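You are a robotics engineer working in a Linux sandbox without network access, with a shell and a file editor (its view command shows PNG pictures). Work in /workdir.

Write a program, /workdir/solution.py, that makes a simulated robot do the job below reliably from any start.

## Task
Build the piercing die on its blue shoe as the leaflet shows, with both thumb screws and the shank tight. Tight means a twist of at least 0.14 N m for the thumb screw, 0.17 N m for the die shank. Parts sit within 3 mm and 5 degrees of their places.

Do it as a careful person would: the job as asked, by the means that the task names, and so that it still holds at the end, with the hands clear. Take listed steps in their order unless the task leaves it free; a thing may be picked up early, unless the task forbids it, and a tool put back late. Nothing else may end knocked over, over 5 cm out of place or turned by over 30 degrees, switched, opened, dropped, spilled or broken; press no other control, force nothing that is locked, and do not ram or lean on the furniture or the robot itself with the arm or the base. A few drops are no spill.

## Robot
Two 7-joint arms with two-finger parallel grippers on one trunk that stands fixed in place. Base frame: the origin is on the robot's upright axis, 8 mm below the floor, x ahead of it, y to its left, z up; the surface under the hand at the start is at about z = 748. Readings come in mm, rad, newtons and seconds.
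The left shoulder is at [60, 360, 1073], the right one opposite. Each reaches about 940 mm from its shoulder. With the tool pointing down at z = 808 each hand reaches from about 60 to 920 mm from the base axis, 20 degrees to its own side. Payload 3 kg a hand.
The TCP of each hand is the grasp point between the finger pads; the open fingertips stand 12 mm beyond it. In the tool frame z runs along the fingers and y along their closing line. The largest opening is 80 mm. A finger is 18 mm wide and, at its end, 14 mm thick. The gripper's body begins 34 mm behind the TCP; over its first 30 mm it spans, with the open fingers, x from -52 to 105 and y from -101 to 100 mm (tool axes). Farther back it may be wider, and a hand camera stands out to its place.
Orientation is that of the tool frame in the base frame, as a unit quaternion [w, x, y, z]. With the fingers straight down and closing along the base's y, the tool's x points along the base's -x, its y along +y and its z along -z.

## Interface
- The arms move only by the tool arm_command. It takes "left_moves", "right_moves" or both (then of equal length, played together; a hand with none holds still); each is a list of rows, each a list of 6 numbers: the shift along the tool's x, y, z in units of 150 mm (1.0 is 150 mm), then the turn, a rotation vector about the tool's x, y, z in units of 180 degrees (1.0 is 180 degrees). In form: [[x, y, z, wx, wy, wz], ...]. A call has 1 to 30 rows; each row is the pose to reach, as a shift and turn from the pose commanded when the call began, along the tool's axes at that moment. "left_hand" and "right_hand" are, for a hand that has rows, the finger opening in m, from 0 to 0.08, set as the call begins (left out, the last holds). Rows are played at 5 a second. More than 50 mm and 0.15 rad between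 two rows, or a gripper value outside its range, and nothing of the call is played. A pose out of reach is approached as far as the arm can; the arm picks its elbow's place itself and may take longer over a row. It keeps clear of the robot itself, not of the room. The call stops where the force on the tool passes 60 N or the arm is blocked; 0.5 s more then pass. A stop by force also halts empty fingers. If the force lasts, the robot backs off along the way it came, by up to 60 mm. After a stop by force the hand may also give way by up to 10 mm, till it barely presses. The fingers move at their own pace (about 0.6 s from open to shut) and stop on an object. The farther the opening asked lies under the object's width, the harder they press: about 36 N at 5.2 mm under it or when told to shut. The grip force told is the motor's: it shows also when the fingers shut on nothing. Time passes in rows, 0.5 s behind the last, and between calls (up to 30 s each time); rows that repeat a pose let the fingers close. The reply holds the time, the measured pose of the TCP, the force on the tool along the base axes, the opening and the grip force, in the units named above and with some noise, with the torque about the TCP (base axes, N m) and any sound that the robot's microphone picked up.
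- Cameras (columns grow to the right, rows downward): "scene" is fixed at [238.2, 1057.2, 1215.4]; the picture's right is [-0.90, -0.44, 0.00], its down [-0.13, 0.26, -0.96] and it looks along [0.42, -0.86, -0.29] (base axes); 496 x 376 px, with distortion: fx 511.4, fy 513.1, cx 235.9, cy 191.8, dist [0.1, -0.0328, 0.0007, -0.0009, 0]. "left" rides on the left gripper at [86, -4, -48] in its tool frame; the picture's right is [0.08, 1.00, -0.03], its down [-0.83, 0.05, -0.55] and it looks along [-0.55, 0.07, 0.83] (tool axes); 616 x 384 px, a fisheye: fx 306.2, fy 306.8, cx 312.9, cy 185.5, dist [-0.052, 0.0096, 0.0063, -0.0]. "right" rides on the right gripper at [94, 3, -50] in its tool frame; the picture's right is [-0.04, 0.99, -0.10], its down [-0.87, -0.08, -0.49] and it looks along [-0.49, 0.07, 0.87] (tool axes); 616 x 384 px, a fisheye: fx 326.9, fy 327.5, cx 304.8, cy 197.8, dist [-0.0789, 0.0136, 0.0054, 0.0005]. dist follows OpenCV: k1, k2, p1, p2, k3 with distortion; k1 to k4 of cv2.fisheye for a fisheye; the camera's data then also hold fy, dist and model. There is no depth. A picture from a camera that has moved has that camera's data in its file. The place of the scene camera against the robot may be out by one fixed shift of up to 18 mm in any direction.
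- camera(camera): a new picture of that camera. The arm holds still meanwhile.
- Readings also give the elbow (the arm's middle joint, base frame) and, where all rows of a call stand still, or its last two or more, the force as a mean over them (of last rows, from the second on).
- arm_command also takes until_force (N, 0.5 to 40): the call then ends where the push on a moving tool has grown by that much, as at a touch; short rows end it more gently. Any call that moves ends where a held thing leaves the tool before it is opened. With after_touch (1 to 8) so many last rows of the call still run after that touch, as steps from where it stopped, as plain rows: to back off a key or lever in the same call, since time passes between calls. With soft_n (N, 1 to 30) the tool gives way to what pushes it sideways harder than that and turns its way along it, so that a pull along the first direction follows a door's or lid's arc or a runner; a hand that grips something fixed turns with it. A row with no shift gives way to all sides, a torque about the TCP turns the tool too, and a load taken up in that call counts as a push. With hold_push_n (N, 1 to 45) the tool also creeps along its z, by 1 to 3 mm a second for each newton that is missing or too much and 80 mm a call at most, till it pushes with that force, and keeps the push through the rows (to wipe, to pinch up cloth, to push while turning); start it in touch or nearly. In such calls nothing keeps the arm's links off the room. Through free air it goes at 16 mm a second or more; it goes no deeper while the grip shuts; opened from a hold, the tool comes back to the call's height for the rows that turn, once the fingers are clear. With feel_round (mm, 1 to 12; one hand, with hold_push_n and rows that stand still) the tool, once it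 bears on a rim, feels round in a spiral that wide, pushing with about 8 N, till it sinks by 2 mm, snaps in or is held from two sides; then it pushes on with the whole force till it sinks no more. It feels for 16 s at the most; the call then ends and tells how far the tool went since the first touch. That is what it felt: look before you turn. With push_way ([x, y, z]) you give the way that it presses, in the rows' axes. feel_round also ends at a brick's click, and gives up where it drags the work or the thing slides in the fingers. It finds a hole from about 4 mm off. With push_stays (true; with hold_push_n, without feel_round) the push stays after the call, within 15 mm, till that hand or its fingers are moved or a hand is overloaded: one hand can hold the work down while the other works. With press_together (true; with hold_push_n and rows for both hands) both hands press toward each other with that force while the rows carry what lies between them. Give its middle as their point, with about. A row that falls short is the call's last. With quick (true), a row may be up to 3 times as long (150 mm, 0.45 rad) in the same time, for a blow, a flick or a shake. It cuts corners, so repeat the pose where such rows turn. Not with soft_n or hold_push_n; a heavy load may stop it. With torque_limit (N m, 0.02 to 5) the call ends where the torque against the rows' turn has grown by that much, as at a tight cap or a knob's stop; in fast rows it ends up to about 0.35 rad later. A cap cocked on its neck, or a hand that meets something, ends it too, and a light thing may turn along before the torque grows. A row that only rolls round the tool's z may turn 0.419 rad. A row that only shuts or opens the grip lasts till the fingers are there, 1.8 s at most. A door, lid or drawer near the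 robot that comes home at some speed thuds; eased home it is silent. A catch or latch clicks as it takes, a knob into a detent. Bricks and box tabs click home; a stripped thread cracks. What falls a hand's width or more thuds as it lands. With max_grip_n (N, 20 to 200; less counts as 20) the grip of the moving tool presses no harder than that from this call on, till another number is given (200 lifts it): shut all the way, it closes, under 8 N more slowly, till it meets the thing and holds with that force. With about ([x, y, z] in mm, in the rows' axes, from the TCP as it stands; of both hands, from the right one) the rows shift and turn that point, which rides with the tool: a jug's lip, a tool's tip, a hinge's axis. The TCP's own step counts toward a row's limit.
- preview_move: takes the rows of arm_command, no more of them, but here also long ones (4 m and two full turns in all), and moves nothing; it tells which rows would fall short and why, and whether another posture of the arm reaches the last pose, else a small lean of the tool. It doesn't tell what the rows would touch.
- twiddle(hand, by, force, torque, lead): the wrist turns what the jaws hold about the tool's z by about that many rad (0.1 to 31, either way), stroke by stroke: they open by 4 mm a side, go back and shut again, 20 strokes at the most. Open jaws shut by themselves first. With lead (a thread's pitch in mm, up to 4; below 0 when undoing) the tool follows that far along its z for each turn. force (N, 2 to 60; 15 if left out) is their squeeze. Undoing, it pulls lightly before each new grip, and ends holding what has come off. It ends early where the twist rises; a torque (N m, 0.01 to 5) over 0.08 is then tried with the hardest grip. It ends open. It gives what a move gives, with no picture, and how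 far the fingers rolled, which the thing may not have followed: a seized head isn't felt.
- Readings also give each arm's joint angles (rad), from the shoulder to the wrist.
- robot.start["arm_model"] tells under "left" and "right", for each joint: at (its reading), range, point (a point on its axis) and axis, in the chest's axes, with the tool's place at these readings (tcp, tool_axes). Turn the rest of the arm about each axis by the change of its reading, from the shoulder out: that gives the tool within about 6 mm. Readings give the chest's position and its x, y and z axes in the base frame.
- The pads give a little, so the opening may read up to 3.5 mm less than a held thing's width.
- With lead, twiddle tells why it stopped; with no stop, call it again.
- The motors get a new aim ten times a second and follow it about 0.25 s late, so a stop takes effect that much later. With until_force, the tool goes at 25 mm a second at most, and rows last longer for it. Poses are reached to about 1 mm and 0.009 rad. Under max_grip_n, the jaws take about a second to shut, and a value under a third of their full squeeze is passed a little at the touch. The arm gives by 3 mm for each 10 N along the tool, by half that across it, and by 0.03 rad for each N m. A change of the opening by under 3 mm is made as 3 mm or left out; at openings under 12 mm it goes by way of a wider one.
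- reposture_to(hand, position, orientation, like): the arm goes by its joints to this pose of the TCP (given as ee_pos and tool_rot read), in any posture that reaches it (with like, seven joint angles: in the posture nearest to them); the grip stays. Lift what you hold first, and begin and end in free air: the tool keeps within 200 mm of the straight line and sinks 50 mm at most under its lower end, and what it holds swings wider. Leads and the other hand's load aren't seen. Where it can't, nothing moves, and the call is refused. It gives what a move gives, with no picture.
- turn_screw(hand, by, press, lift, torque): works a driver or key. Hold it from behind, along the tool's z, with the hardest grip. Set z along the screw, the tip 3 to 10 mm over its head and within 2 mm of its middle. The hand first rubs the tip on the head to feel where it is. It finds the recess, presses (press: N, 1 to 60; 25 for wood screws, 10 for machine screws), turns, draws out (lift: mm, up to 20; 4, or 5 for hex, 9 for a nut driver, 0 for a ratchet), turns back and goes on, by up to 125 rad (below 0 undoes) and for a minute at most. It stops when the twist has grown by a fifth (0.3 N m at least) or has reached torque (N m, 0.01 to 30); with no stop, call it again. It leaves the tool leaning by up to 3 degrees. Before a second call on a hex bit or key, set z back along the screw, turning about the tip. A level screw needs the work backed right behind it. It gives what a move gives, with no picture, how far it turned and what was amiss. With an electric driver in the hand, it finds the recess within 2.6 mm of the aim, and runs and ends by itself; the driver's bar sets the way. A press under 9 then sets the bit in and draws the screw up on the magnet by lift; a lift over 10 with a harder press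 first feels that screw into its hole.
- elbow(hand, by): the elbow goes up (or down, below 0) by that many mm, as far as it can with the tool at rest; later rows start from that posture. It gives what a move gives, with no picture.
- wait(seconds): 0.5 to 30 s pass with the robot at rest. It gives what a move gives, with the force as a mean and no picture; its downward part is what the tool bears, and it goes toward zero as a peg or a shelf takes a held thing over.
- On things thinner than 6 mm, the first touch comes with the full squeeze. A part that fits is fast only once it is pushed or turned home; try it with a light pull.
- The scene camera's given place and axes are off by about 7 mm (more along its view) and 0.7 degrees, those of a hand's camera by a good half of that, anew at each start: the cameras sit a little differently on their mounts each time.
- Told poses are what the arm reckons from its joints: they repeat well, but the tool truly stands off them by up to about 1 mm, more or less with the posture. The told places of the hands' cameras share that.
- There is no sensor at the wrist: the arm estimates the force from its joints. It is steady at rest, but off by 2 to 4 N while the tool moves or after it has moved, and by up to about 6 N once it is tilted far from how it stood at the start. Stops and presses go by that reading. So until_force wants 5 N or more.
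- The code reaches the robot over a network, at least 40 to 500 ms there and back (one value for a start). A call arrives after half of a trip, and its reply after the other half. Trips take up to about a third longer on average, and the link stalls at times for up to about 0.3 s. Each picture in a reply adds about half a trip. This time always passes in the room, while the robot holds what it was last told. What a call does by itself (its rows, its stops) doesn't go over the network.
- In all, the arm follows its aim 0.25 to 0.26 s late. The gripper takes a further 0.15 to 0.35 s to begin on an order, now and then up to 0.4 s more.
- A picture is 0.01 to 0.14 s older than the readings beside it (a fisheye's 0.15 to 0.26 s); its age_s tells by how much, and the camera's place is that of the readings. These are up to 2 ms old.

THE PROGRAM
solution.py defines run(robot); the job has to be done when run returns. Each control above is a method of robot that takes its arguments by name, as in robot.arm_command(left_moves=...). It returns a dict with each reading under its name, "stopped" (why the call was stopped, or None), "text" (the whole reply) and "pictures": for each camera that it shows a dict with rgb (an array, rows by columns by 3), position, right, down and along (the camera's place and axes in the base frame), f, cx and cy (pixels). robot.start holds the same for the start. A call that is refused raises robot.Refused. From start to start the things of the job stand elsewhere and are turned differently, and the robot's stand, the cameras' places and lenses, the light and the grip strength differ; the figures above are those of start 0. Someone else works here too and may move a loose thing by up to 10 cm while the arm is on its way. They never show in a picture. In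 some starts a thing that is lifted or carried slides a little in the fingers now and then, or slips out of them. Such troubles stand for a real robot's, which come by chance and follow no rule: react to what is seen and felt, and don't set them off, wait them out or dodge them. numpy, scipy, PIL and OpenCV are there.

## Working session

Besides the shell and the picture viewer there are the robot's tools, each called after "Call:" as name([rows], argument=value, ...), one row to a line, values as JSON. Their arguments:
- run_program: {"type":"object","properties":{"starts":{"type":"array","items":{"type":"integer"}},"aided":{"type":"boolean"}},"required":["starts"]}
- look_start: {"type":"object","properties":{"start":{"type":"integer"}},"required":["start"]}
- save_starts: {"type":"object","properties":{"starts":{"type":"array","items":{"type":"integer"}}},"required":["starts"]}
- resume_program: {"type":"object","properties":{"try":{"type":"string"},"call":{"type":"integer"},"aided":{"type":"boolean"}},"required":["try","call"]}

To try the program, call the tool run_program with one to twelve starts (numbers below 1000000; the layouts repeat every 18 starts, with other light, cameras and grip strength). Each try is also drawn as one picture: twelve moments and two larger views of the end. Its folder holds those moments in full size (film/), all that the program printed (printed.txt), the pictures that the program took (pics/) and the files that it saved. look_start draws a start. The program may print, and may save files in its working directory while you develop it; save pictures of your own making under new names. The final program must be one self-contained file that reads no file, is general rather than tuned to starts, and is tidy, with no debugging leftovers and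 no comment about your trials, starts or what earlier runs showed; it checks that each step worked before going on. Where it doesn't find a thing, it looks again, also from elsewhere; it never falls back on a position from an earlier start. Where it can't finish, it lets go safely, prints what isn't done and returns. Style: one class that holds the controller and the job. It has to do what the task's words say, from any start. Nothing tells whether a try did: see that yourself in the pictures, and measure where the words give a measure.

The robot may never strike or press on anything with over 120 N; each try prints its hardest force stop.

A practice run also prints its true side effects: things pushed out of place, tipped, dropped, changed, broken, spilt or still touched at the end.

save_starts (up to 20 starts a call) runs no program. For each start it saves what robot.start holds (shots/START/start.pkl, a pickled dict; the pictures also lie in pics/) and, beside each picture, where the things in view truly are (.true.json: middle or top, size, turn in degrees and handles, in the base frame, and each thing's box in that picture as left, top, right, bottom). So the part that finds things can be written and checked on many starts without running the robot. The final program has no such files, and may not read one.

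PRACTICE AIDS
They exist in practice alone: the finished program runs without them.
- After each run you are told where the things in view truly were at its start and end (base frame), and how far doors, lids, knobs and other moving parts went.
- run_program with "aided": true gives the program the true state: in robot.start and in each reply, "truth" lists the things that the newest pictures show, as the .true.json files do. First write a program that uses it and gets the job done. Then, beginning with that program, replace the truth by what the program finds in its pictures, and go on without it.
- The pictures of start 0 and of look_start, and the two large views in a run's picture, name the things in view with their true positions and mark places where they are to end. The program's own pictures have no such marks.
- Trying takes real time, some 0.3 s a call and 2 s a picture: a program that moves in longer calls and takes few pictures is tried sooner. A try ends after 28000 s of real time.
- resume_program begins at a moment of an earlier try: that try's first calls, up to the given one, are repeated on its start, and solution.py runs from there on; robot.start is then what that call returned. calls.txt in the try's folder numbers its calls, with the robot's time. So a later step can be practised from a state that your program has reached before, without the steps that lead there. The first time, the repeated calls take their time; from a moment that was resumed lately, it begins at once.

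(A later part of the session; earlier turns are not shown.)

View /workdir/tmp/m_scene0.png

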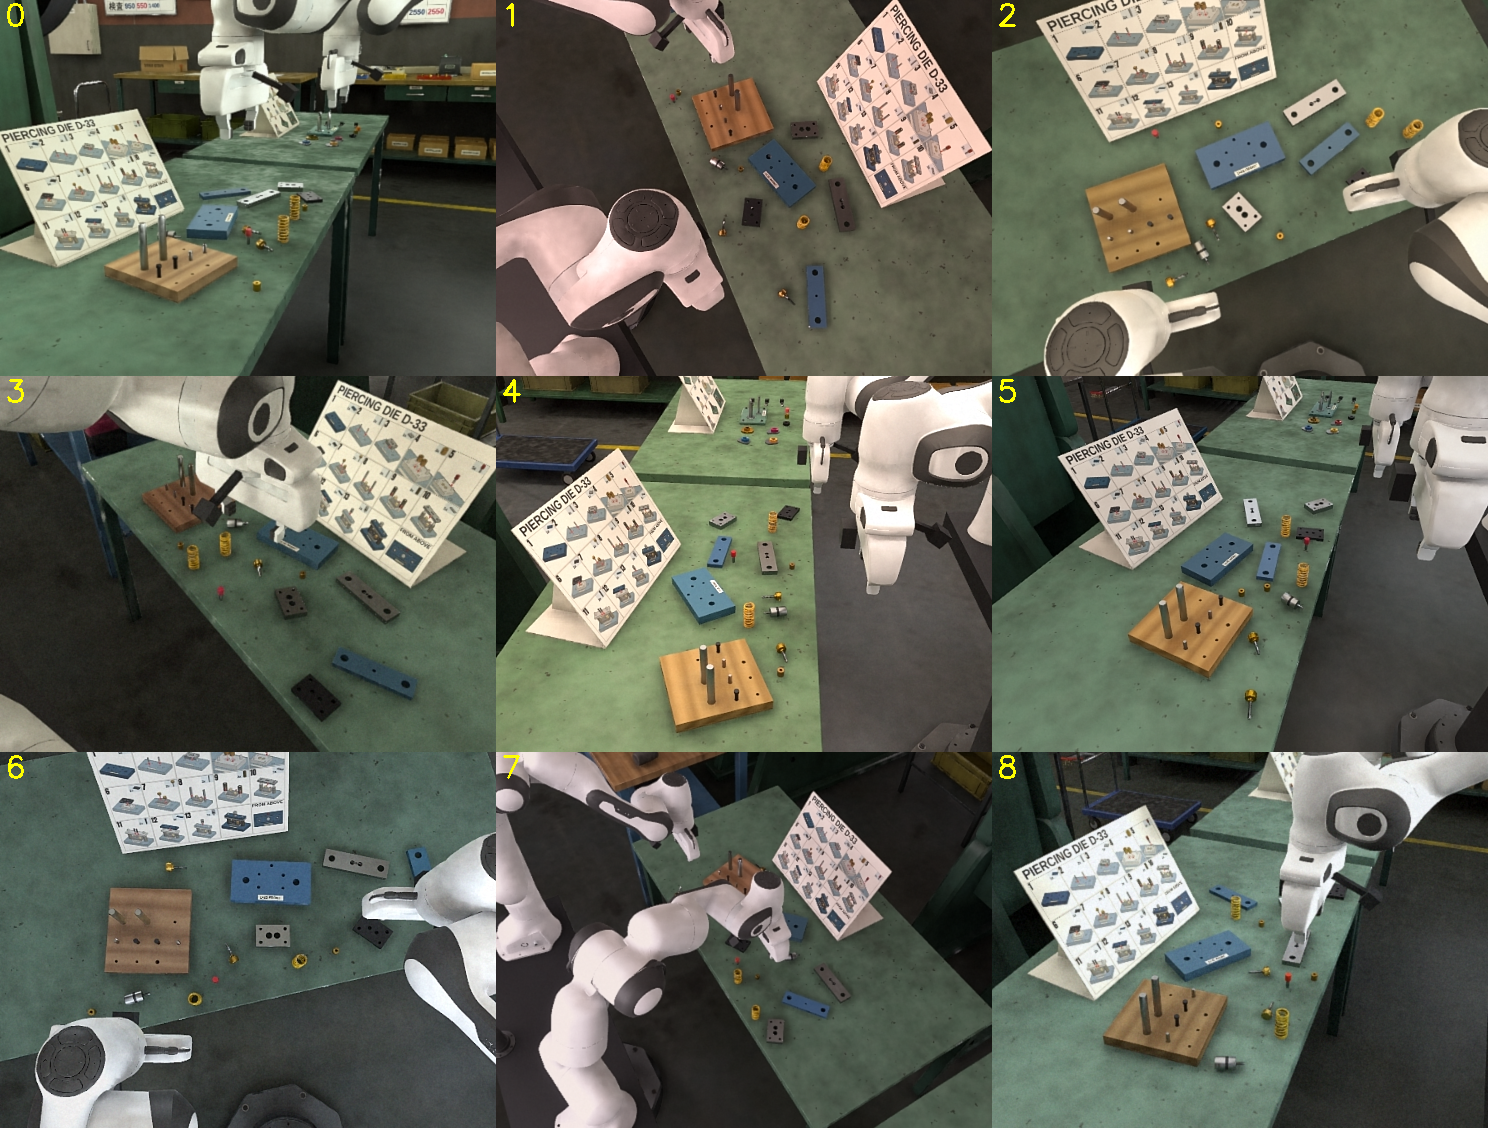

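View /workdir/tmp/m_scene1.png

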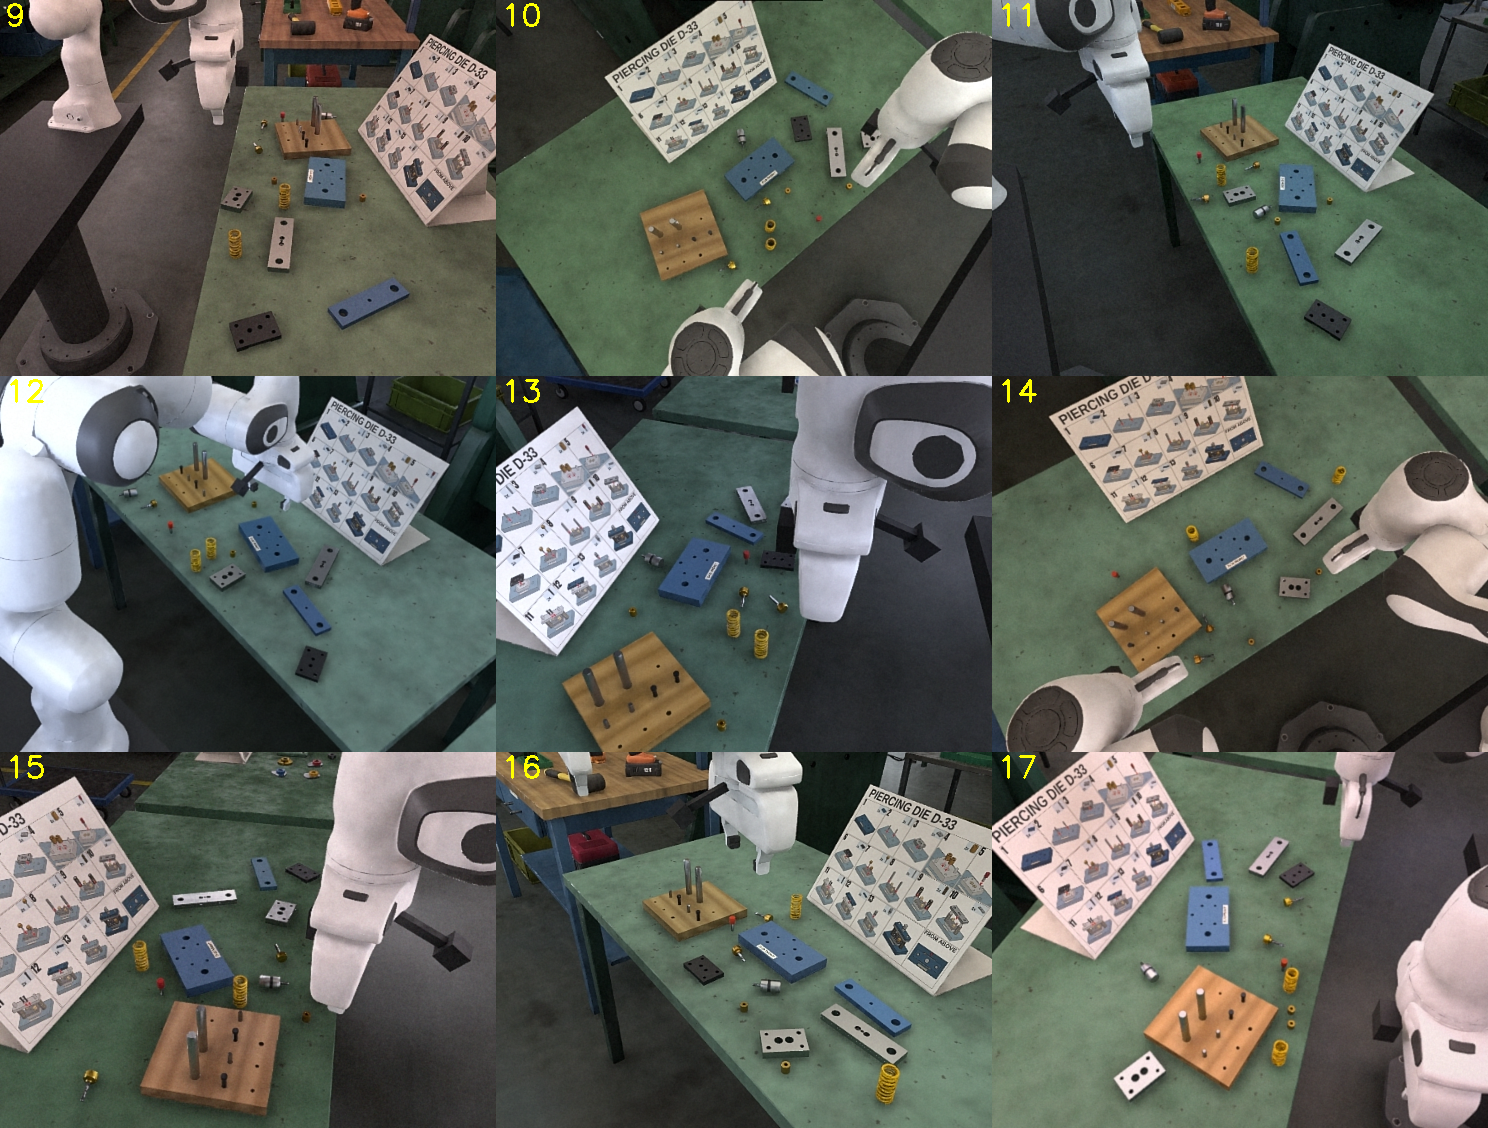

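```bash
cd /workdir; cat > tmp/tab.py <<'E'
import json,collections
by=collections.defaultdict(list)
for s in range(18):
    seen={}
    for cam in ['scene','left','right']:
        d=json.load(open(f'shots/{s}/pics/000_{cam}.true.json'))
        for t in d['things']:
            seen[(t['name'],tuple(t['centre']))]=t
        ex=[k for k in d if k not in('things','time_s')]
        if ex: print(ex)
    for k,t in sorted(seen.items()):
        by[t['name']].append((s,t))
for n,l in by.items():
    print(n,len(l), set(k for s,t in l for k in t))
    print('  ', ' | '.join(f"{s}:{[int(x) for x in t['centre']]} {int(t['yaw'])}/{t['tilt']}" for s,t in l))
    print('   sizes',collections.Counter(tuple(t['size']) for s,t in l))
E
python3 tmp/tab.py
```

```text
die button 36 {'foot_top_z', 'centre', 'box', 'tilt', 'name', 'yaw', 'size'}
   0:[591, 262, 756] 75/0 | 0:[659, -210, 756] 114/0 | 1:[628, 136, 738] 67/0 | 1:[634, -167, 738] -4/0 | 2:[566, 37, 750] -37/0 | 2:[844, 113, 750] -160/0 | 3:[597, 51, 757] -37/0 | 3:[712, -232, 757] -109/0 | 4:[656, -120, 754] 134/0 | 4:[679, 274, 754] 0/0 | 5:[701, 69, 748] -56/0 | 5:[758, 101, 748] -82/0 | 6:[487, 510, 752] 82/0 | 6:[641, -39, 752] 143/0 | 7:[625, 225, 740] -44/0 | 7:[643, -166, 740] 128/0 | 8:[548, 77, 749] 46/0 | 8:[743, -89, 749] -144/0 | 9:[656, 24, 750] 2/0 | 9:[874, -37, 750] 53/0 | 10:[535, -267, 753] -2/0 | 10:[662, -152, 753] 142/0 | 11:[707, -100, 751] -177/0 | 11:[869, -103, 751] 170/0 | 12:[639, -166, 741] -108/0 | 12:[837, -59, 741] -150/0 | 13:[656, 171, 754] 39/0 | 13:[881, -34, 754] 6/0 | 14:[538, 40, 752] -1/0 | 14:[595, -195, 752] -173/0 | 15:[542, 124, 751] -60/0 | 15:[551, 180, 751] -100/0 | 16:[646, -31, 753] -78/0 | 16:[647, -184, 753] -91/0 | 17:[592, 180, 752] 40/0 | 17:[594, 147, 752] 7/0
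   sizes Counter({(14.0, 14.0, 15.0): 26, (15.0, 15.0, 16.0): 10})
die plate 18 {'foot_top_z', 'centre', 'box', 'tilt', 'name', 'yaw', 'size'}
   0:[765, -383, 756] 19/0 | 1:[850, -179, 738] 147/0 | 2:[635, 105, 750] -150/0 | 3:[626, -261, 757] -125/0 | 4:[874, -353, 754] 55/0 | 5:[609, -359, 748] 42/0 | 6:[672, 108, 752] 92/0 | 7:[596, -363, 740] -124/0 | 8:[699, -208, 749] 123/0 | 9:[567, -59, 750] 72/0 | 10:[555, -431, 753] 43/0 | 11:[671, 33, 751] -7/0 | 12:[566, -219, 741] -5/0 | 13:[597, -459, 754] -107/0 | 14:[593, -121, 752] -127/0 | 15:[704, -93, 751] -86/0 | 16:[669, -138, 753] 159/0 | 17:[851, 327, 752] 51/0
   sizes Counter({(77.0, 50.0, 15.0): 4, (74.0, 48.0, 15.0): 4, (75.0, 49.0, 15.0): 3, (79.0, 51.0, 16.0): 2, (76.0, 49.0, 15.0): 2, (78.0, 51.0, 16.0): 2, (80.0, 52.0, 16.0): 1})
dowel pin 36 {'foot_top_z', 'centre', 'box', 'tilt', 'name', 'yaw', 'size'}
   0:[738, 199, 772] -171/0 | 0:[746, 244, 772] -152/0 | 1:[681, -30, 753] -98/0 | 1:[693, 12, 753] 164/0 | 2:[637, 388, 765] -166/0 | 2:[643, 344, 765] -133/0 | 3:[715, 195, 773] 64/0 | 3:[724, 238, 773] 41/0 | 4:[780, 324, 770] -110/0 | 4:[798, 283, 770] 33/0 | 5:[802, 209, 764] -8/0 | 5:[825, 298, 764] -17/0 | 6:[645, 462, 769] 171/0 | 6:[646, 323, 769] 75/0 | 7:[733, 287, 756] 121/0 | 7:[760, 201, 756] -173/0 | 8:[749, 411, 765] -104/0 | 8:[765, 271, 765] -94/0 | 9:[719, 310, 766] -101/0 | 9:[727, 265, 766] -97/0 | 10:[797, 150, 768] -164/0 | 10:[820, 189, 768] -56/0 | 11:[778, 357, 767] 84/0 | 11:[782, 266, 767] 122/0 | 12:[746, 63, 757] -94/0 | 12:[765, 153, 757] -63/0 | 13:[802, 179, 770] 113/0 | 13:[831, 212, 770] -53/0 | 14:[684, 236, 767] -167/0 | 14:[690, 193, 767] -11/0 | 15:[622, 333, 766] -111/0 | 15:[645, 248, 766] -122/0 | 16:[642, 395, 769] 173/0 | 16:[658, 308, 769] -130/0 | 17:[725, 235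, 768] -90/0 | 17:[743, 277, 768] -1/0
   sizes Counter({(8.0, 8.0, 39.0): 16, (8.0, 8.0, 40.0): 10, (7.0, 7.0, 38.0): 8, (8.0, 8.0, 41.0): 2})
guide post 36 {'foot_top_z', 'centre', 'box', 'tilt', 'name', 'yaw', 'size'}
   0:[798, 264, 809] -67/0 | 0:[806, 316, 809] 147/0 | 1:[733, -17, 789] 0/0 | 1:[747, 32, 789] 11/0 | 2:[685, 384, 802] 88/0 | 2:[692, 333, 802] 129/0 | 3:[757, 168, 809] -56/0 | 3:[768, 219, 809] 32/0 | 4:[811, 376, 807] -100/0 | 4:[831, 327, 807] 104/0 | 5:[856, 224, 802] 176/0 | 5:[870, 276, 802] 115/0 | 6:[694, 452, 806] 60/0 | 6:[695, 398, 806] 93/0 | 7:[782, 292, 792] -47/0 | 7:[797, 242, 792] 77/0 | 8:[800, 407, 804] 4/0 | 8:[806, 352, 804] 159/0 | 9:[768, 309, 804] -111/0 | 9:[778, 256, 804] -13/0 | 10:[830, 112, 805] 36/0 | 10:[856, 157, 805] -32/0 | 11:[827, 349, 804] -34/0 | 11:[829, 296, 804] -77/0 | 12:[809, 125, 795] -140/0 | 12:[821, 178, 795] 150/0 | 13:[827, 136, 805] -76/0 | 13:[860, 174, 805] 46/0 | 14:[726, 276, 803] 30/0 | 14:[732, 225, 803] 171/0 | 15:[658, 378, 802] 44/0 | 15:[672, 329, 802] -35/0 | 16:[690, 394, 805] 26/0 | 16:[700, 343, 805] 152/0 | 17:[763, 201, 805] -130/0 | 17:[783, 249, 805] 130/0
   sizes Counter({(15.0, 15.0, 111.0): 6, (15.0, 15.0, 113.0): 6, (16.0, 16.0, 116.0): 6, (15.0, 15.0, 110.0): 6, (15.0, 15.0, 112.0): 4, (15.0, 15.0, 114.0): 2, (15.0, 15.0, 109.0): 2, (16.0, 16.0, 118.0): 2, (16.0, 16.0, 115.0): 2})
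headed punch 36 {'foot_top_z', 'centre', 'box', 'tilt', 'name', 'yaw', 'size'}
   0:[753, 289, 774] -10/0 | 0:[760, 333, 774] -140/0 | 1:[668, -72, 755] 7/0 | 1:[705, 54, 755] -94/0 | 2:[648, 300, 768] -102/0 | 2:[654, 256, 768] 123/0 | 3:[696, 108, 775] -88/0 | 3:[705, 151, 775] -174/0 | 4:[763, 366, 772] 1/0 | 4:[815, 241, 772] -160/0 | 5:[790, 164, 766] -25/0 | 5:[813, 253, 766] 170/0 | 6:[645, 415, 771] -102/0 | 6:[646, 369, 771] 76/0 | 7:[747, 244, 758] -102/0 | 7:[773, 159, 758] 22/0 | 8:[754, 365, 768] -161/0 | 8:[759, 318, 768] 151/0 | 9:[735, 220, 768] -93/0 | 9:[743, 175, 768] -65/0 | 10:[752, 73, 771] 96/0 | 10:[775, 112, 771] -160/0 | 11:[780, 311, 770] -163/0 | 11:[783, 221, 770] -52/0 | 12:[756, 108, 760] -161/0 | 12:[775, 198, 760] -177/0 | 13:[745, 113, 772] 146/0 | 13:[774, 146, 772] -95/0 | 14:[679, 280, 769] 101/0 | 14:[695, 150, 769] 35/0 | 15:[611, 375, 768] -109/0 | 15:[633, 291, 768] 116/0 | 16:[650, 351, 771] -129/0 | 16:[667, 264, 771] -97/0 | 17:[691, 151, 770] -157/0 | 17:[708, 193, 770] 134/0
   sizes Counter({(10.0, 10.0, 43.0): 12, (11.0, 11.0, 44.0): 8, (11.0, 11.0, 45.0): 8, (10.0, 10.0, 44.0): 4, (10.0, 10.0, 42.0): 2, (11.0, 11.0, 46.0): 2})
lift spring 36 {'foot_top_z', 'centre', 'box', 'tilt', 'name', 'yaw', 'size'}
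   0:[633, 19, 779] 92/0 | 0:[662, -137, 779] 36/0 | 1:[671, -387, 760] -88/0 | 1:[822, -297, 760] -89/0 | 2:[730, -302, 772] -172/0 | 2:[775, -229, 772] 148/0 | 3:[572, -21, 780] -81/0 | 3:[655, -45, 780] 48/0 | 4:[717, -316, 777] -6/0 | 4:[757, 123, 777] -87/0 | 5:[621, 28, 772] -170/0 | 5:[692, -179, 772] 40/0 | 6:[521, 279, 776] 4/0 | 6:[612, 49, 776] -26/0 | 7:[569, -288, 763] 18/0 | 7:[581, -146, 763] 168/0 | 8:[559, 282, 773] 78/0 | 8:[825, -101, 773] 85/0 | 9:[584, -238, 773] -119/0 | 9:[683, -73, 773] -51/0 | 10:[610, -1, 776] 64/0 | 10:[639, -38, 776] 52/0 | 11:[579, -194, 774] 168/0 | 11:[656, 110, 774] 156/0 | 12:[534, -134, 765] -97/0 | 12:[594, -129, 765] -33/0 | 13:[614, 16, 777] -3/0 | 13:[673, -22, 777] 115/0 | 14:[777, -378, 774] -178/0 | 14:[841, 23, 774] 132/0 | 15:[670, 194, 773] 85/0 | 15:[884, 189, 773] -25/0 | 16:[757, -285, 776] -123/0 | 16:[895, 214, 776] 18/0 | 17:[603, 92, 775] 76/0 | 17:[609, 251, 775] -141/0
   sizes Counter({(26.0, 26.0, 61.0): 10, (25.0, 25.0, 60.0): 8, (25.0, 25.0, 59.0): 6, (26.0, 26.0, 62.0): 4, (26.0, 26.0, 63.0): 4, (27.0, 27.0, 63.0): 2, (27.0, 27.0, 64.0): 2})
punch plate 18 {'foot_top_z', 'centre', 'box', 'tilt', 'name', 'yaw', 'size'}
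   0:[807, -238, 755] -106/0 | 1:[791, -408, 737] 61/0 | 2:[847, -113, 749] 109/0 | 3:[750, -373, 756] 75/0 | 4:[727, -159, 753] 98/0 | 5:[813, -275, 747] 108/0 | 6:[853, -87, 751] -101/0 | 7:[849, -302, 739] 93/0 | 8:[623, -27, 748] 97/0 | 9:[679, -205, 749] 86/0 | 10:[621, -330, 752] -51/0 | 11:[839, -249, 750] -161/0 | 12:[774, -365, 740] 19/0 | 13:[707, -432, 753] -65/0 | 14:[706, -269, 751] -78/0 | 15:[885, -71, 750] 35/0 | 16:[801, -172, 752] -74/0 | 17:[692, -301, 751] 69/0
   sizes Counter({(145.0, 41.0, 13.0): 4, (150.0, 42.0, 13.0): 3, (153.0, 43.0, 14.0): 3, (147.0, 41.0, 13.0): 2, (148.0, 42.0, 13.0): 2, (150.0, 42.0, 14.0): 1, (156.0, 44.0, 14.0): 1, (152.0, 43.0, 14.0): 1, (147.0, 42.0, 13.0): 1})
stop pin 18 {'foot_top_z', 'centre', 'box', 'tilt', 'name', 'yaw', 'size'}
   0:[698, 68, 766] -39/0 | 1:[602, 120, 748] 174/0 | 2:[847, 255, 760] -57/0 | 3:[538, -139, 767] -93/0 | 4:[819, -136, 765] 148/0 | 5:[625, -121, 759] -134/0 | 6:[565, 236, 763] -1/0 | 7:[610, -88, 751] -53/0 | 8:[596, 130, 760] 3/0 | 9:[672, 365, 761] -94/0 | 10:[549, -135, 763] -90/0 | 11:[644, 233, 762] -20/0 | 12:[582, 24, 752] -120/0 | 13:[683, -220, 764] 147/0 | 14:[851, 235, 762] -25/0 | 15:[810, 235, 761] -118/0 | 16:[734, 223, 763] -14/0 | 17:[620, 50, 763] 120/0
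   sizes Counter({(13.0, 13.0, 36.0): 7, (14.0, 14.0, 37.0): 5, (13.0, 13.0, 35.0): 4, (13.0, 13.0, 37.0): 1, (14.0, 14.0, 38.0): 1})
stripper plate 18 {'foot_top_z', 'centre', 'box', 'tilt', 'name', 'yaw', 'size'}
   0:[680, -314, 753] -49/0 | 1:[586, -283, 735] 47/0 | 2:[631, -174, 748] 27/0 | 3:[478, -424, 755] -99/0 | 4:[669, -425, 752] -112/0 | 5:[621, -194, 745] -177/0 | 6:[692, -126, 750] 55/0 | 7:[651, -13, 738] -60/0 | 8:[602, -356, 746] 95/0 | 9:[636, -417, 748] -158/0 | 10:[743, -330, 750] 137/0 | 11:[645, -374, 749] 114/0 | 12:[513, -537, 739] -158/0 | 13:[613, -237, 752] 1/0 | 14:[596, -333, 750] -53/0 | 15:[721, -286, 748] 155/0 | 16:[618, 106, 751] -78/0 | 17:[615, -245, 750] 50/0
   sizes Counter({(77.0, 50.0, 11.0): 4, (74.0, 48.0, 10.0): 4, (75.0, 49.0, 10.0): 3, (79.0, 51.0, 11.0): 2, (76.0, 49.0, 10.0): 2, (78.0, 51.0, 11.0): 2, (80.0, 52.0, 11.0): 1})
thumb screw 18 {'foot_top_z', 'centre', 'box', 'tilt', 'name', 'yaw', 'size'}
   0:[645, 90, 758] 150/90 | 1:[501, -271, 740] 48/90 | 2:[609, 173, 753] -167/90 | 3:[658, -148, 760] -132/90 | 4:[708, 23, 757] 10/90 | 5:[675, 381, 751] 98/90 | 6:[830, 338, 755] -93/90 | 7:[563, 292, 743] 48/90 | 8:[672, 115, 752] 30/90 | 9:[611, 321, 753] -99/90 | 10:[696, -74, 756] 71/90 | 11:[762, 126, 754] -175/90 | 12:[707, 297, 744] -82/90 | 13:[670, -106, 757] 94/90 | 14:[566, 152, 755] -106/90 | 15:[798, 457, 753] 111/90 | 16:[705, 115, 756] -92/90 | 17:[614, -151, 755] -152/90
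   sizes Counter({(21.0, 21.0, 48.0): 6, (20.0, 20.0, 46.0): 3, (21.0, 21.0, 47.0): 3, (22.0, 22.0, 49.0): 3, (22.0, 22.0, 50.0): 1, (21.0, 21.0, 49.0): 1, (20.0, 20.0, 47.0): 1})
top plate 18 {'foot_top_z', 'centre', 'box', 'tilt', 'name', 'yaw', 'size'}
   0:[920, -243, 754] -133/0 | 1:[586, -547, 736] -127/0 | 2:[735, -119, 748] 117/0 | 3:[591, -477, 755] 103/0 | 4:[862, -180, 752] -95/0 | 5:[715, -41, 746] 91/0 | 6:[821, -249, 750] 14/0 | 7:[730, -329, 738] -51/0 | 8:[875, -194, 747] 160/0 | 9:[839, -347, 748] -149/0 | 10:[802, -450, 751] 4/0 | 11:[687, -217, 749] -107/0 | 12:[627, -429, 739] 71/0 | 13:[733, -333, 752] -26/0 | 14:[855, -255, 750] 28/0 | 15:[810, -241, 749] -57/0 | 16:[860, -119, 751] -82/0 | 17:[839, -263, 750] -73/0
   sizes Counter({(150.0, 42.0, 12.0): 4, (145.0, 41.0, 11.0): 4, (153.0, 43.0, 12.0): 3, (147.0, 41.0, 11.0): 2, (148.0, 42.0, 11.0): 2, (156.0, 44.0, 12.0): 1, (152.0, 43.0, 12.0): 1, (147.0, 42.0, 11.0): 1})
```

```bash
cd /workdir; mkdir -p dev; cat > dev/base.py <<'E'
import numpy as np, cv2, pickle, time
from scipy.spatial.transform import Rotation as Rot

def quat2R(q): return Rot.from_quat([q[1],q[2],q[3],q[0]]).as_matrix()
def R2quat(R):
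    q=Rot.from_matrix(R).as_quat(); return [q[3],q[0],q[1],q[2]]
def rz(a): return Rot.from_rotvec([0,0,a]).as_matrix()
def ry(a): return Rot.from_rotvec([0,a,0]).as_matrix()
def rx(a): return Rot.from_rotvec([a,0,0]).as_matrix()
DOWN=np.diag([-1.,1,-1])
class Cam:
    def __init__(s,p):
        s.rgb=p['rgb']; s.pos=np.array(p['position'],float)
        s.R=np.array([p['right'],p['down'],p['along']],float).T
        s.K=np.array([[p['f'],0,p['cx']],[0,p['fy'],p['cy']],[0,0,1.]]); s.dist=np.array(p['dist'],float); s.fish=p['model']=='fisheye'
    def project(s,P):
        P=np.asarray(P,float); sh=P.shape[:-1]
        c=(P.reshape(-1,3)-s.pos)@s.R
        if s.fish:
            r=np.hypot(c[:,0],c[:,1])+1e-12; th=np.arctan2(r,c[:,2]); t2=th*th; k=s.dist
            d=th*(1+t2*(k[0]+t2*(k[1]+t2*(k[2]+t2*k[3]))))
            uv=np.stack([s.K[0,0]*d*c[:,0]/r+s.K[0,2],s.K[1,1]*d*c[:,1]/r+s.K[1,2]],1)
        else:
            uv=cv2.projectPoints(c,np.zeros(3),np.zeros(3),s.K,s.dist)[0].reshape(-1,2)
        return uv.reshape(*sh,2)
    def rays(s,uv):
        uv=np.asarray(uv,float).reshape(-1,1,2)
        n=(cv2.fisheye.undistortPoints(uv,s.K,s.dist) if s.fish else cv2.undistortPoints(uv,s.K,s.dist)).reshape(-1,2)
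        d=np.c_[n,np.ones(len(n))]@s.R.T
        return d/np.linalg.norm(d,axis=1)[:,None]
    def at_z(s,uv,z):
        d=s.rays(uv); return s.pos+d*((z-s.pos[2])/d[:,2])[:,None]
E
python3 -c "
import sys; sys.path.insert(0,'dev')
from base import *
d=pickle.load(open('shots/0/start.pkl','rb'))
L=Cam(d['pictures']['left']);S=Cam(d['pictures']['scene']);R=Cam(d['pictures']['right'])
print(L.at_z([[132,257],[355,288],[150,205],[225,240],[135,140]],748))
print(S.at_z([[57,258],[183,207]],748))
p=L.at_z([[132,257]],748)[0]
r=S.rays([[143,111]])[0]
for t in range(1100,1500,50): print(S.pos+r*t)
"

```

```text
[[ 966.60702217  -75.12561261  748.        ]
 [1008.92438265  355.95052777  748.        ]
 [ 834.12517297    6.71759122  748.        ]
 [ 895.2543855   126.92858799  748.        ]
 [ 721.64734866    6.9124193   748.        ]]
[[1048.92165328  295.83511059  748.        ]
 [ 987.08298374 -120.41377742  748.        ]]
[ 885.52895855  180.77389028 1064.26266637]
[ 914.95300212  140.93633983 1057.39278757]
[ 944.37704569  101.09878939 1050.52290877]
[ 973.80108926   61.26123895 1043.65302997]
[1003.22513283   21.42368851 1036.78315116]
[1032.6491764   -18.41386193 1029.91327236]
[1062.07321997  -58.25141238 1023.04339356]
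[1091.49726354  -98.08896282 1016.17351476]
```

```bash
cd /workdir; cat > dev/ctl.py <<'E'

class Ctl:
    def __init__(s,robot):
        s.r=robot; s.last=robot.start
        s.cmd={h:(np.array(s.last[h+'_ee_pos'],float),quat2R(s.last[h+'_tool_rot'])) for h in('left','right')}
        s.log=[]
    def pose(s,h): return np.array(s.last[h+'_ee_pos'],float),quat2R(s.last[h+'_tool_rot'])
    def move(s,h,p=None,R=None,step=45.,astep=0.14,grip=None,hold=0,**kw):
        p0,R0=s.cmd[h]
        p=p0 if p is None else np.array(p,float); R=R0 if R is None else R
        while True:
            p0,R0=s.cmd[h]
            d=R0.T@(p-p0); w=Rot.from_matrix(R0.T@R).as_rotvec()
            n=max(1,int(np.ceil(max(np.linalg.norm(d)/step,np.linalg.norm(w)/astep))))
            m=min(n,30-hold)
            rows=[list(np.r_[d/150,w/np.pi]*(i+1)/n) for i in range(m)]
            rows+=[rows[-1]]*hold
            a={h+'_moves':rows}
            if grip is not None: a[h+'_hand']=grip/1000
            s.last=s.r.arm_command(**a,**kw)
            s.cmd[h]=(p0+R0@d*m/n,R0@Rot.from_rotvec(w*m/n).as_matrix())
            if s.last['stopped']:
                print('stopped',s.last['stopped']); s.cmd[h]=s.pose(h); return s.last
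            if m==n: return s.last
    def shot(s,h,tag=''):
        r=s.r.camera(camera=h); s.last=r
        s.log.append((tag,h,r)); return Cam(r['pictures'][h])
    def save(s): pickle.dump(s.log,open('log.pkl','wb'))
E
cat dev/base.py dev/ctl.py > solution.py; cat >> solution.py <<'E'

def run(robot):
    import os,sys
    print(os.getcwd(), sys.version, os.cpu_count(), dir(robot))
    c=Ctl(robot)
    print(robot.start.get('truth'))
    R=rz(-0.1)@ry(-np.radians(28))@DOWN
    for z,x in ((1030,905),(935,880)):
        for y in ((270,190,110,30,-30) if z>1000 else (-30,30,110,190,270)):
            r=c.move('left',[x+98,y,z+5],R)
            print(r['text']); print(list(r['pictures']))
            c.shot('left')
    c.move('left',[800,100,1000],DOWN)
    c.shot('left')
    c.move('left',[780,50,900],DOWN)
    c.shot('left')
    print(c.last['text'],c.last.get('truth'))
    c.move('left',[850,120,900],DOWN)
    c.shot('left')
    c.move('left',[690,50,880],DOWN)
    c.shot('left')
    c.save()
E
```

```text
(no output)
```

Call:
run_program(starts=[0], aided=true)

```text
start 0: the program ran to its end; ended at 28 s after 28 calls; force stops 0; side effects: none; picture: runs/003_start0/film.png
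truly, at the start (base frame, mm): dowel pin middle [738.0, 199.0, 772.0], turned -171.0 degrees; guide post middle [806.0, 316.0, 809.0], turned 147.0 degrees; dowel pin middle [746.0, 244.0, 772.0], turned -152.0 degrees; guide post middle [798.0, 264.0, 809.0], turned -67.0 degrees; die plate middle [765.0, -383.0, 756.0], turned 19.0 degrees; die button middle [591.0, 262.0, 756.0], turned 75.0 degrees; die button middle [659.0, -210.0, 756.0], turned 114.0 degrees; stripper plate middle [680.0, -314.0, 753.0], turned -49.0 degrees; lift spring middle [662.0, -137.0, 779.0], turned 36.0 degrees; lift spring middle [633.0, 19.0, 779.0], turned 92.0 degrees; punch plate middle [807.0, -238.0, 755.0], turned -106.0 degrees; headed punch middle [753.0, 289.0, 774.0], turned -10.0 degrees; headed punch middle [760.0, 333.0, 774.0], turned -140.0 degrees; top plate middle [920.0, -243.0, 754.0], turned -133.0 degrees; stop pin middle [698.0, 68.0, 766.0], turned -39.0 degrees; thumb screw middle [645.0, 90.0, 758.0], turned 150.0 degrees
truly, at the end (base frame, mm): dowel pin middle [738.0, 199.0, 772.0], turned -171.0 degrees; guide post middle [806.0, 316.0, 809.0], turned 147.0 degrees; dowel pin middle [746.0, 244.0, 772.0], turned -152.0 degrees; guide post middle [798.0, 264.0, 809.0], turned -67.0 degrees; die plate middle [765.0, -383.0, 756.0], turned 19.0 degrees; die button middle [591.0, 262.0, 756.0], turned 75.0 degrees; die button middle [659.0, -210.0, 756.0], turned 114.0 degrees; stripper plate middle [680.0, -314.0, 753.0], turned -49.0 degrees; lift spring middle [662.0, -137.0, 779.0], turned 36.0 degrees; lift spring middle [633.0, 19.0, 779.0], turned 92.0 degrees; punch plate middle [807.0, -238.0, 755.0], turned -106.0 degrees; headed punch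 middle [753.0, 289.0, 774.0], turned -10.0 degrees; headed punch middle [760.0, 333.0, 774.0], turned -140.0 degrees; top plate middle [920.0, -243.0, 754.0], turned -133.0 degrees; stop pin middle [698.0, 68.0, 766.0], turned -39.0 degrees; thumb screw middle [645.0, 90.0, 758.0], turned 150.0 degrees
, 0.08, 2.115, -0.003, 1.004, 0.199]
right_elbow: [148.0, -343.1, 1387.1]
left joints allow a turn about the tool's z of: [3.665, -2.618]
chest position: [-0.1, -0.0, 1072.9]
chest axes: [[1.0, 0.0, 0.0], [0.0, 1.0, 0.0], [0.0, 0.0, 1.0]]
[]
taken [{'name': 'dowel pin', 'centre': [738.0, 199.0, 772.0], 'size': [8.0, 8.0, 40.0], 'yaw': -171.0, 'tilt': 0, 'foot_top_z': [752.0, 791.0]}, {'name': 'guide post', 'centre': [806.0, 316.0, 809.0], 'size': [15.0, 15.0, 114.0], 'yaw': 147.0, 'tilt': 0, 'foot_top_z': [752.0, 866.0]}, {'name': 'dowel pin', 'centre': [746.0, 244.0, 772.0], 'size': [8.0, 8.0, 40.0], 'yaw': -152.0, 'tilt': 0, 'foot_top_z': [752.0, 791.0]}, {'name': 'guide post', 'centre': [798.0, 264.0, 809.0], 'size': [15.0, 15.0, 114.0], 'yaw': -67.0, 'tilt': 0, 'foot_top_z': [752.0, 866.0]}, {'name': 'die plate', 'centre': [765.0, -383.0, 756.0], 'size': [77.0, 50.0, 15.0], 'yaw': 19.0, 'tilt': 0, 'foot_top_z': [748.0, 763.0]}, {'name': 'die button', 'centre': [591.0, 262.0, 756.0], 'size': [14.0, 14.0, 15.0], 'yaw': 75.0, 'tilt': 0, 'foot_top_z': [748.0, 763.0]}, {'name': 'die button', 'centre': [659.0, -210.0, 756.0], 'size': [14.0, 14.0, 15.0], 'yaw': 114.0, 'tilt': 0, 'foot_top_z': [748.0, 763.0]}, {'name': 'stripper plate', 'centre': [680.0, -314.0, 753.0], 'size': [77.0, 50.0, 11.0], 'yaw': -49.0, 'tilt': 0, 'foot_top_z': [748.0, 759.0]}, {'name': 'lift spring', 'centre': [662.0, -137.0, 779.0], 'size': [26.0, 26.0, 62.0], 'yaw': 36.0, 'tilt': 0, 'foot_top_z': [748.0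, 810.0]}, {'name': 'lift spring', 'centre': [633.0, 19.0, 779.0], 'size': [26.0, 26.0, 62.0], 'yaw': 92.0, 'tilt': 0, 'foot_top_z': [748.0, 810.0]}, {'name': 'punch plate', 'centre': [807.0, -238.0, 755.0], 'size': [150.0, 42.0, 14.0], 'yaw': -106.0, 'tilt': 0, 'foot_top_z': [748.0, 761.0]}, {'name': 'headed punch', 'centre': [753.0, 289.0, 774.0], 'size': [11.0, 11.0, 44.0], 'yaw': -10.0, 'tilt': 0, 'foot_top_z': [752.0, 796.0]}, {'name': 'headed punch', 'centre': [760.0, 333.0, 774.0], 'size': [11.0, 11.0, 44.0], 'yaw': -140.0, 'tilt': 0, 'foot_top_z': [752.0, 796.0]}, {'name': 'top plate', 'centre': [920.0, -243.0, 754.0], 'size': [150.0, 42.0, 12.0], 'yaw': -133.0, 'tilt': 0, 'foot_top_z': [748.0, 759.0]}, {'name': 'stop pin', 'centre': [698.0, 68.0, 766.0], 'size': [14.0, 14.0, 37.0], 'yaw': -39.0, 'tilt': 0, 'foot_top_z': [748.0, 785.0]}, {'name': 'thumb screw', 'centre': [645.0, 90.0, 758.0], 'size': [21.0, 21.0, 48.0], 'yaw': 150.0, 'tilt': 90, 'foot_top_z': [748.0, 769.0]}]
```

```bash
cd /workdir; ls -R runs/003_start0; head -c 900 runs/003_start0/printed.txt; echo; sed -n 3,30p runs/003_start0/printed.txt; head -5 runs/003_start0/calls.txt | cut -c1-300
python3 -c "
from PIL import Image
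import glob,numpy as np
f=sorted(glob.glob('runs/003_start0/pics/*left.png'));print(f)
ims=[np.array(Image.open(x))[::-1,::-1] for x in f[-14:]]
Image.fromarray(np.vstack([np.hstack(ims[0:5:2]),np.hstack(ims[9:4:-2])])).save('tmp/a.png')
Image.fromarray(np.vstack([np.hstack(ims[10:12]),np.hstack(ims[12:14])])).resize((1848,1152),Image.BICUBIC).save('tmp/b.png')
"
```

```text
runs/003_start0:
calls.txt
film
film.png
log.pkl
pics
printed.txt
solution.py

runs/003_start0/film:
00_0s.png
01_6s.png
02_6s.png
03_11s.png
04_11s.png
05_16s.png
06_16s.png
07_22s.png
08_22s.png
09_28s.png
10_28s.png
11_28s.png

runs/003_start0/pics:
000_left.json
000_left.png
000_right.json
000_right.png
000_scene.json
000_scene.png
002_left.json
002_left.png
004_left.json
004_left.png
007_left.json
007_left.png
009_left.json
009_left.png
011_left.json
011_left.png
013_left.json
013_left.png
016_left.json
016_left.png
018_left.json
018_left.png
021_left.json
021_left.png
023_left.json
023_left.png
026_left.json
026_left.png
028_left.json
028_left.png
030_left.json
030_left.png
033_left.json
033_left.png
/workdir/runs/003_start0 3.13.15 (main, Aug  5 2026, 12:25:43) [GCC 15.3.0] 2 ['Refused', '__class__', '__copy__', '__deepcopy__', '__delattr__', '__dict__', '__dir__', '__doc__', '__eq__', '__firstlineno__', '__format__', '__ge__', '__getattr__', '__getattribute__', '__getstate__', '__gt__', '__hash__', '__init__', '__init_subclass__', '__le__', '__lt__', '__module__', '__ne__', '__new__', '__reduce__', '__reduce_ex__', '__repr__', '__setattr__', '__sizeof__', '__static_attributes__', '__str__', '__subclasshook__', '__weakref__', '_answer', '_n', 'start']
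[{'name': 'dowel pin', 'centre': [738.0, 199.0, 772.0], 'size': [8.0, 8.0, 40.0], 'yaw': -171.0, 'tilt': 0, 'foot_top_z': [752.0, 791.0]}, {'name': 'guide post', 'centre': [806.0, 316.0, 809.0], 'size': [15.0, 15.0, 114.0], 'yaw': 147.0, 'tilt': 0, 'foot_top_z': [752.0, 866.0]}, {'name': 'dowel pin', 'centre': [746.0, 244.0, 772.0], 's
time: 2.6
left_ee_pos: [921.2, 262.9, 1036.7]
left_tool_rot: [0.188, 0.038, 0.981, -0.011]
left_contact_force: [-2.2, -0.3, 2.1]
left_moment: [-0.29, -0.14, 0.0]
left_finger_gap: 79.9
left_gripper_force: 0.0
left_joint angles: [0.096, 1.117, 0.058, 0.513, -0.065, 1.134, 0.051]
left_elbow: [377.9, 325.0, 1137.2]
left hand out of reach, approached as far as the arm can: row 8 (row 8: the arm is stretched; short by 41.0 mm and 0.052 rad)
right_ee_pos: [595.2, -252.7, 1042.7]
right_tool_rot: [0.0, 0.0, 1.0, 0.0]
right_contact_force: [1.2, 1.0, 0.9]
right_moment: [-0.1, 0.13, 0.09]
right_finger_gap: 79.9
right_gripper_force: 0.1
right_joint angles: [0.117, 0.023, 0.082, 2.117, -0.003, 1.002, 0.199]
right_elbow: [148.0, -343.1, 1387.1]
left joints allow a turn about the tool's z of: [3.665, -2.094]
chest position: [0.0, 0.1, 1072.9]
chest axes: [[1.0, 0.0, -0.0001], [0.0, 1.0, -0.0001], [0.0001, 0.0001, 1.0]]
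[]
time: 3.9
left_ee_pos: [920.6, 253.0, 1036.9]
left_tool_rot: [0.189, 0.038, 0.981, -0.01]
left_contact_force: [-0.7, -0.7, 1.4]
left_moment: [-0.05, 0.05, -0.01]
left_finger_gap: 79.9
1 2.6 s arm_command
2 2.8 s camera
3 3.9 s arm_command
4 4.2 s camera
5 5.5 s arm_command
['runs/003_start0/pics/000_left.png', 'runs/003_start0/pics/002_left.png', 'runs/003_start0/pics/004_left.png', 'runs/003_start0/pics/007_left.png', 'runs/003_start0/pics/009_left.png', 'runs/003_start0/pics/011_left.png', 'runs/003_start0/pics/013_left.png', 'runs/003_start0/pics/016_left.png', 'runs/003_start0/pics/018_left.png', 'runs/003_start0/pics/021_left.png', 'runs/003_start0/pics/023_left.png', 'runs/003_start0/pics/026_left.png', 'runs/003_start0/pics/028_left.png', 'runs/003_start0/pics/030_left.png', 'runs/003_start0/pics/033_left.png']
```

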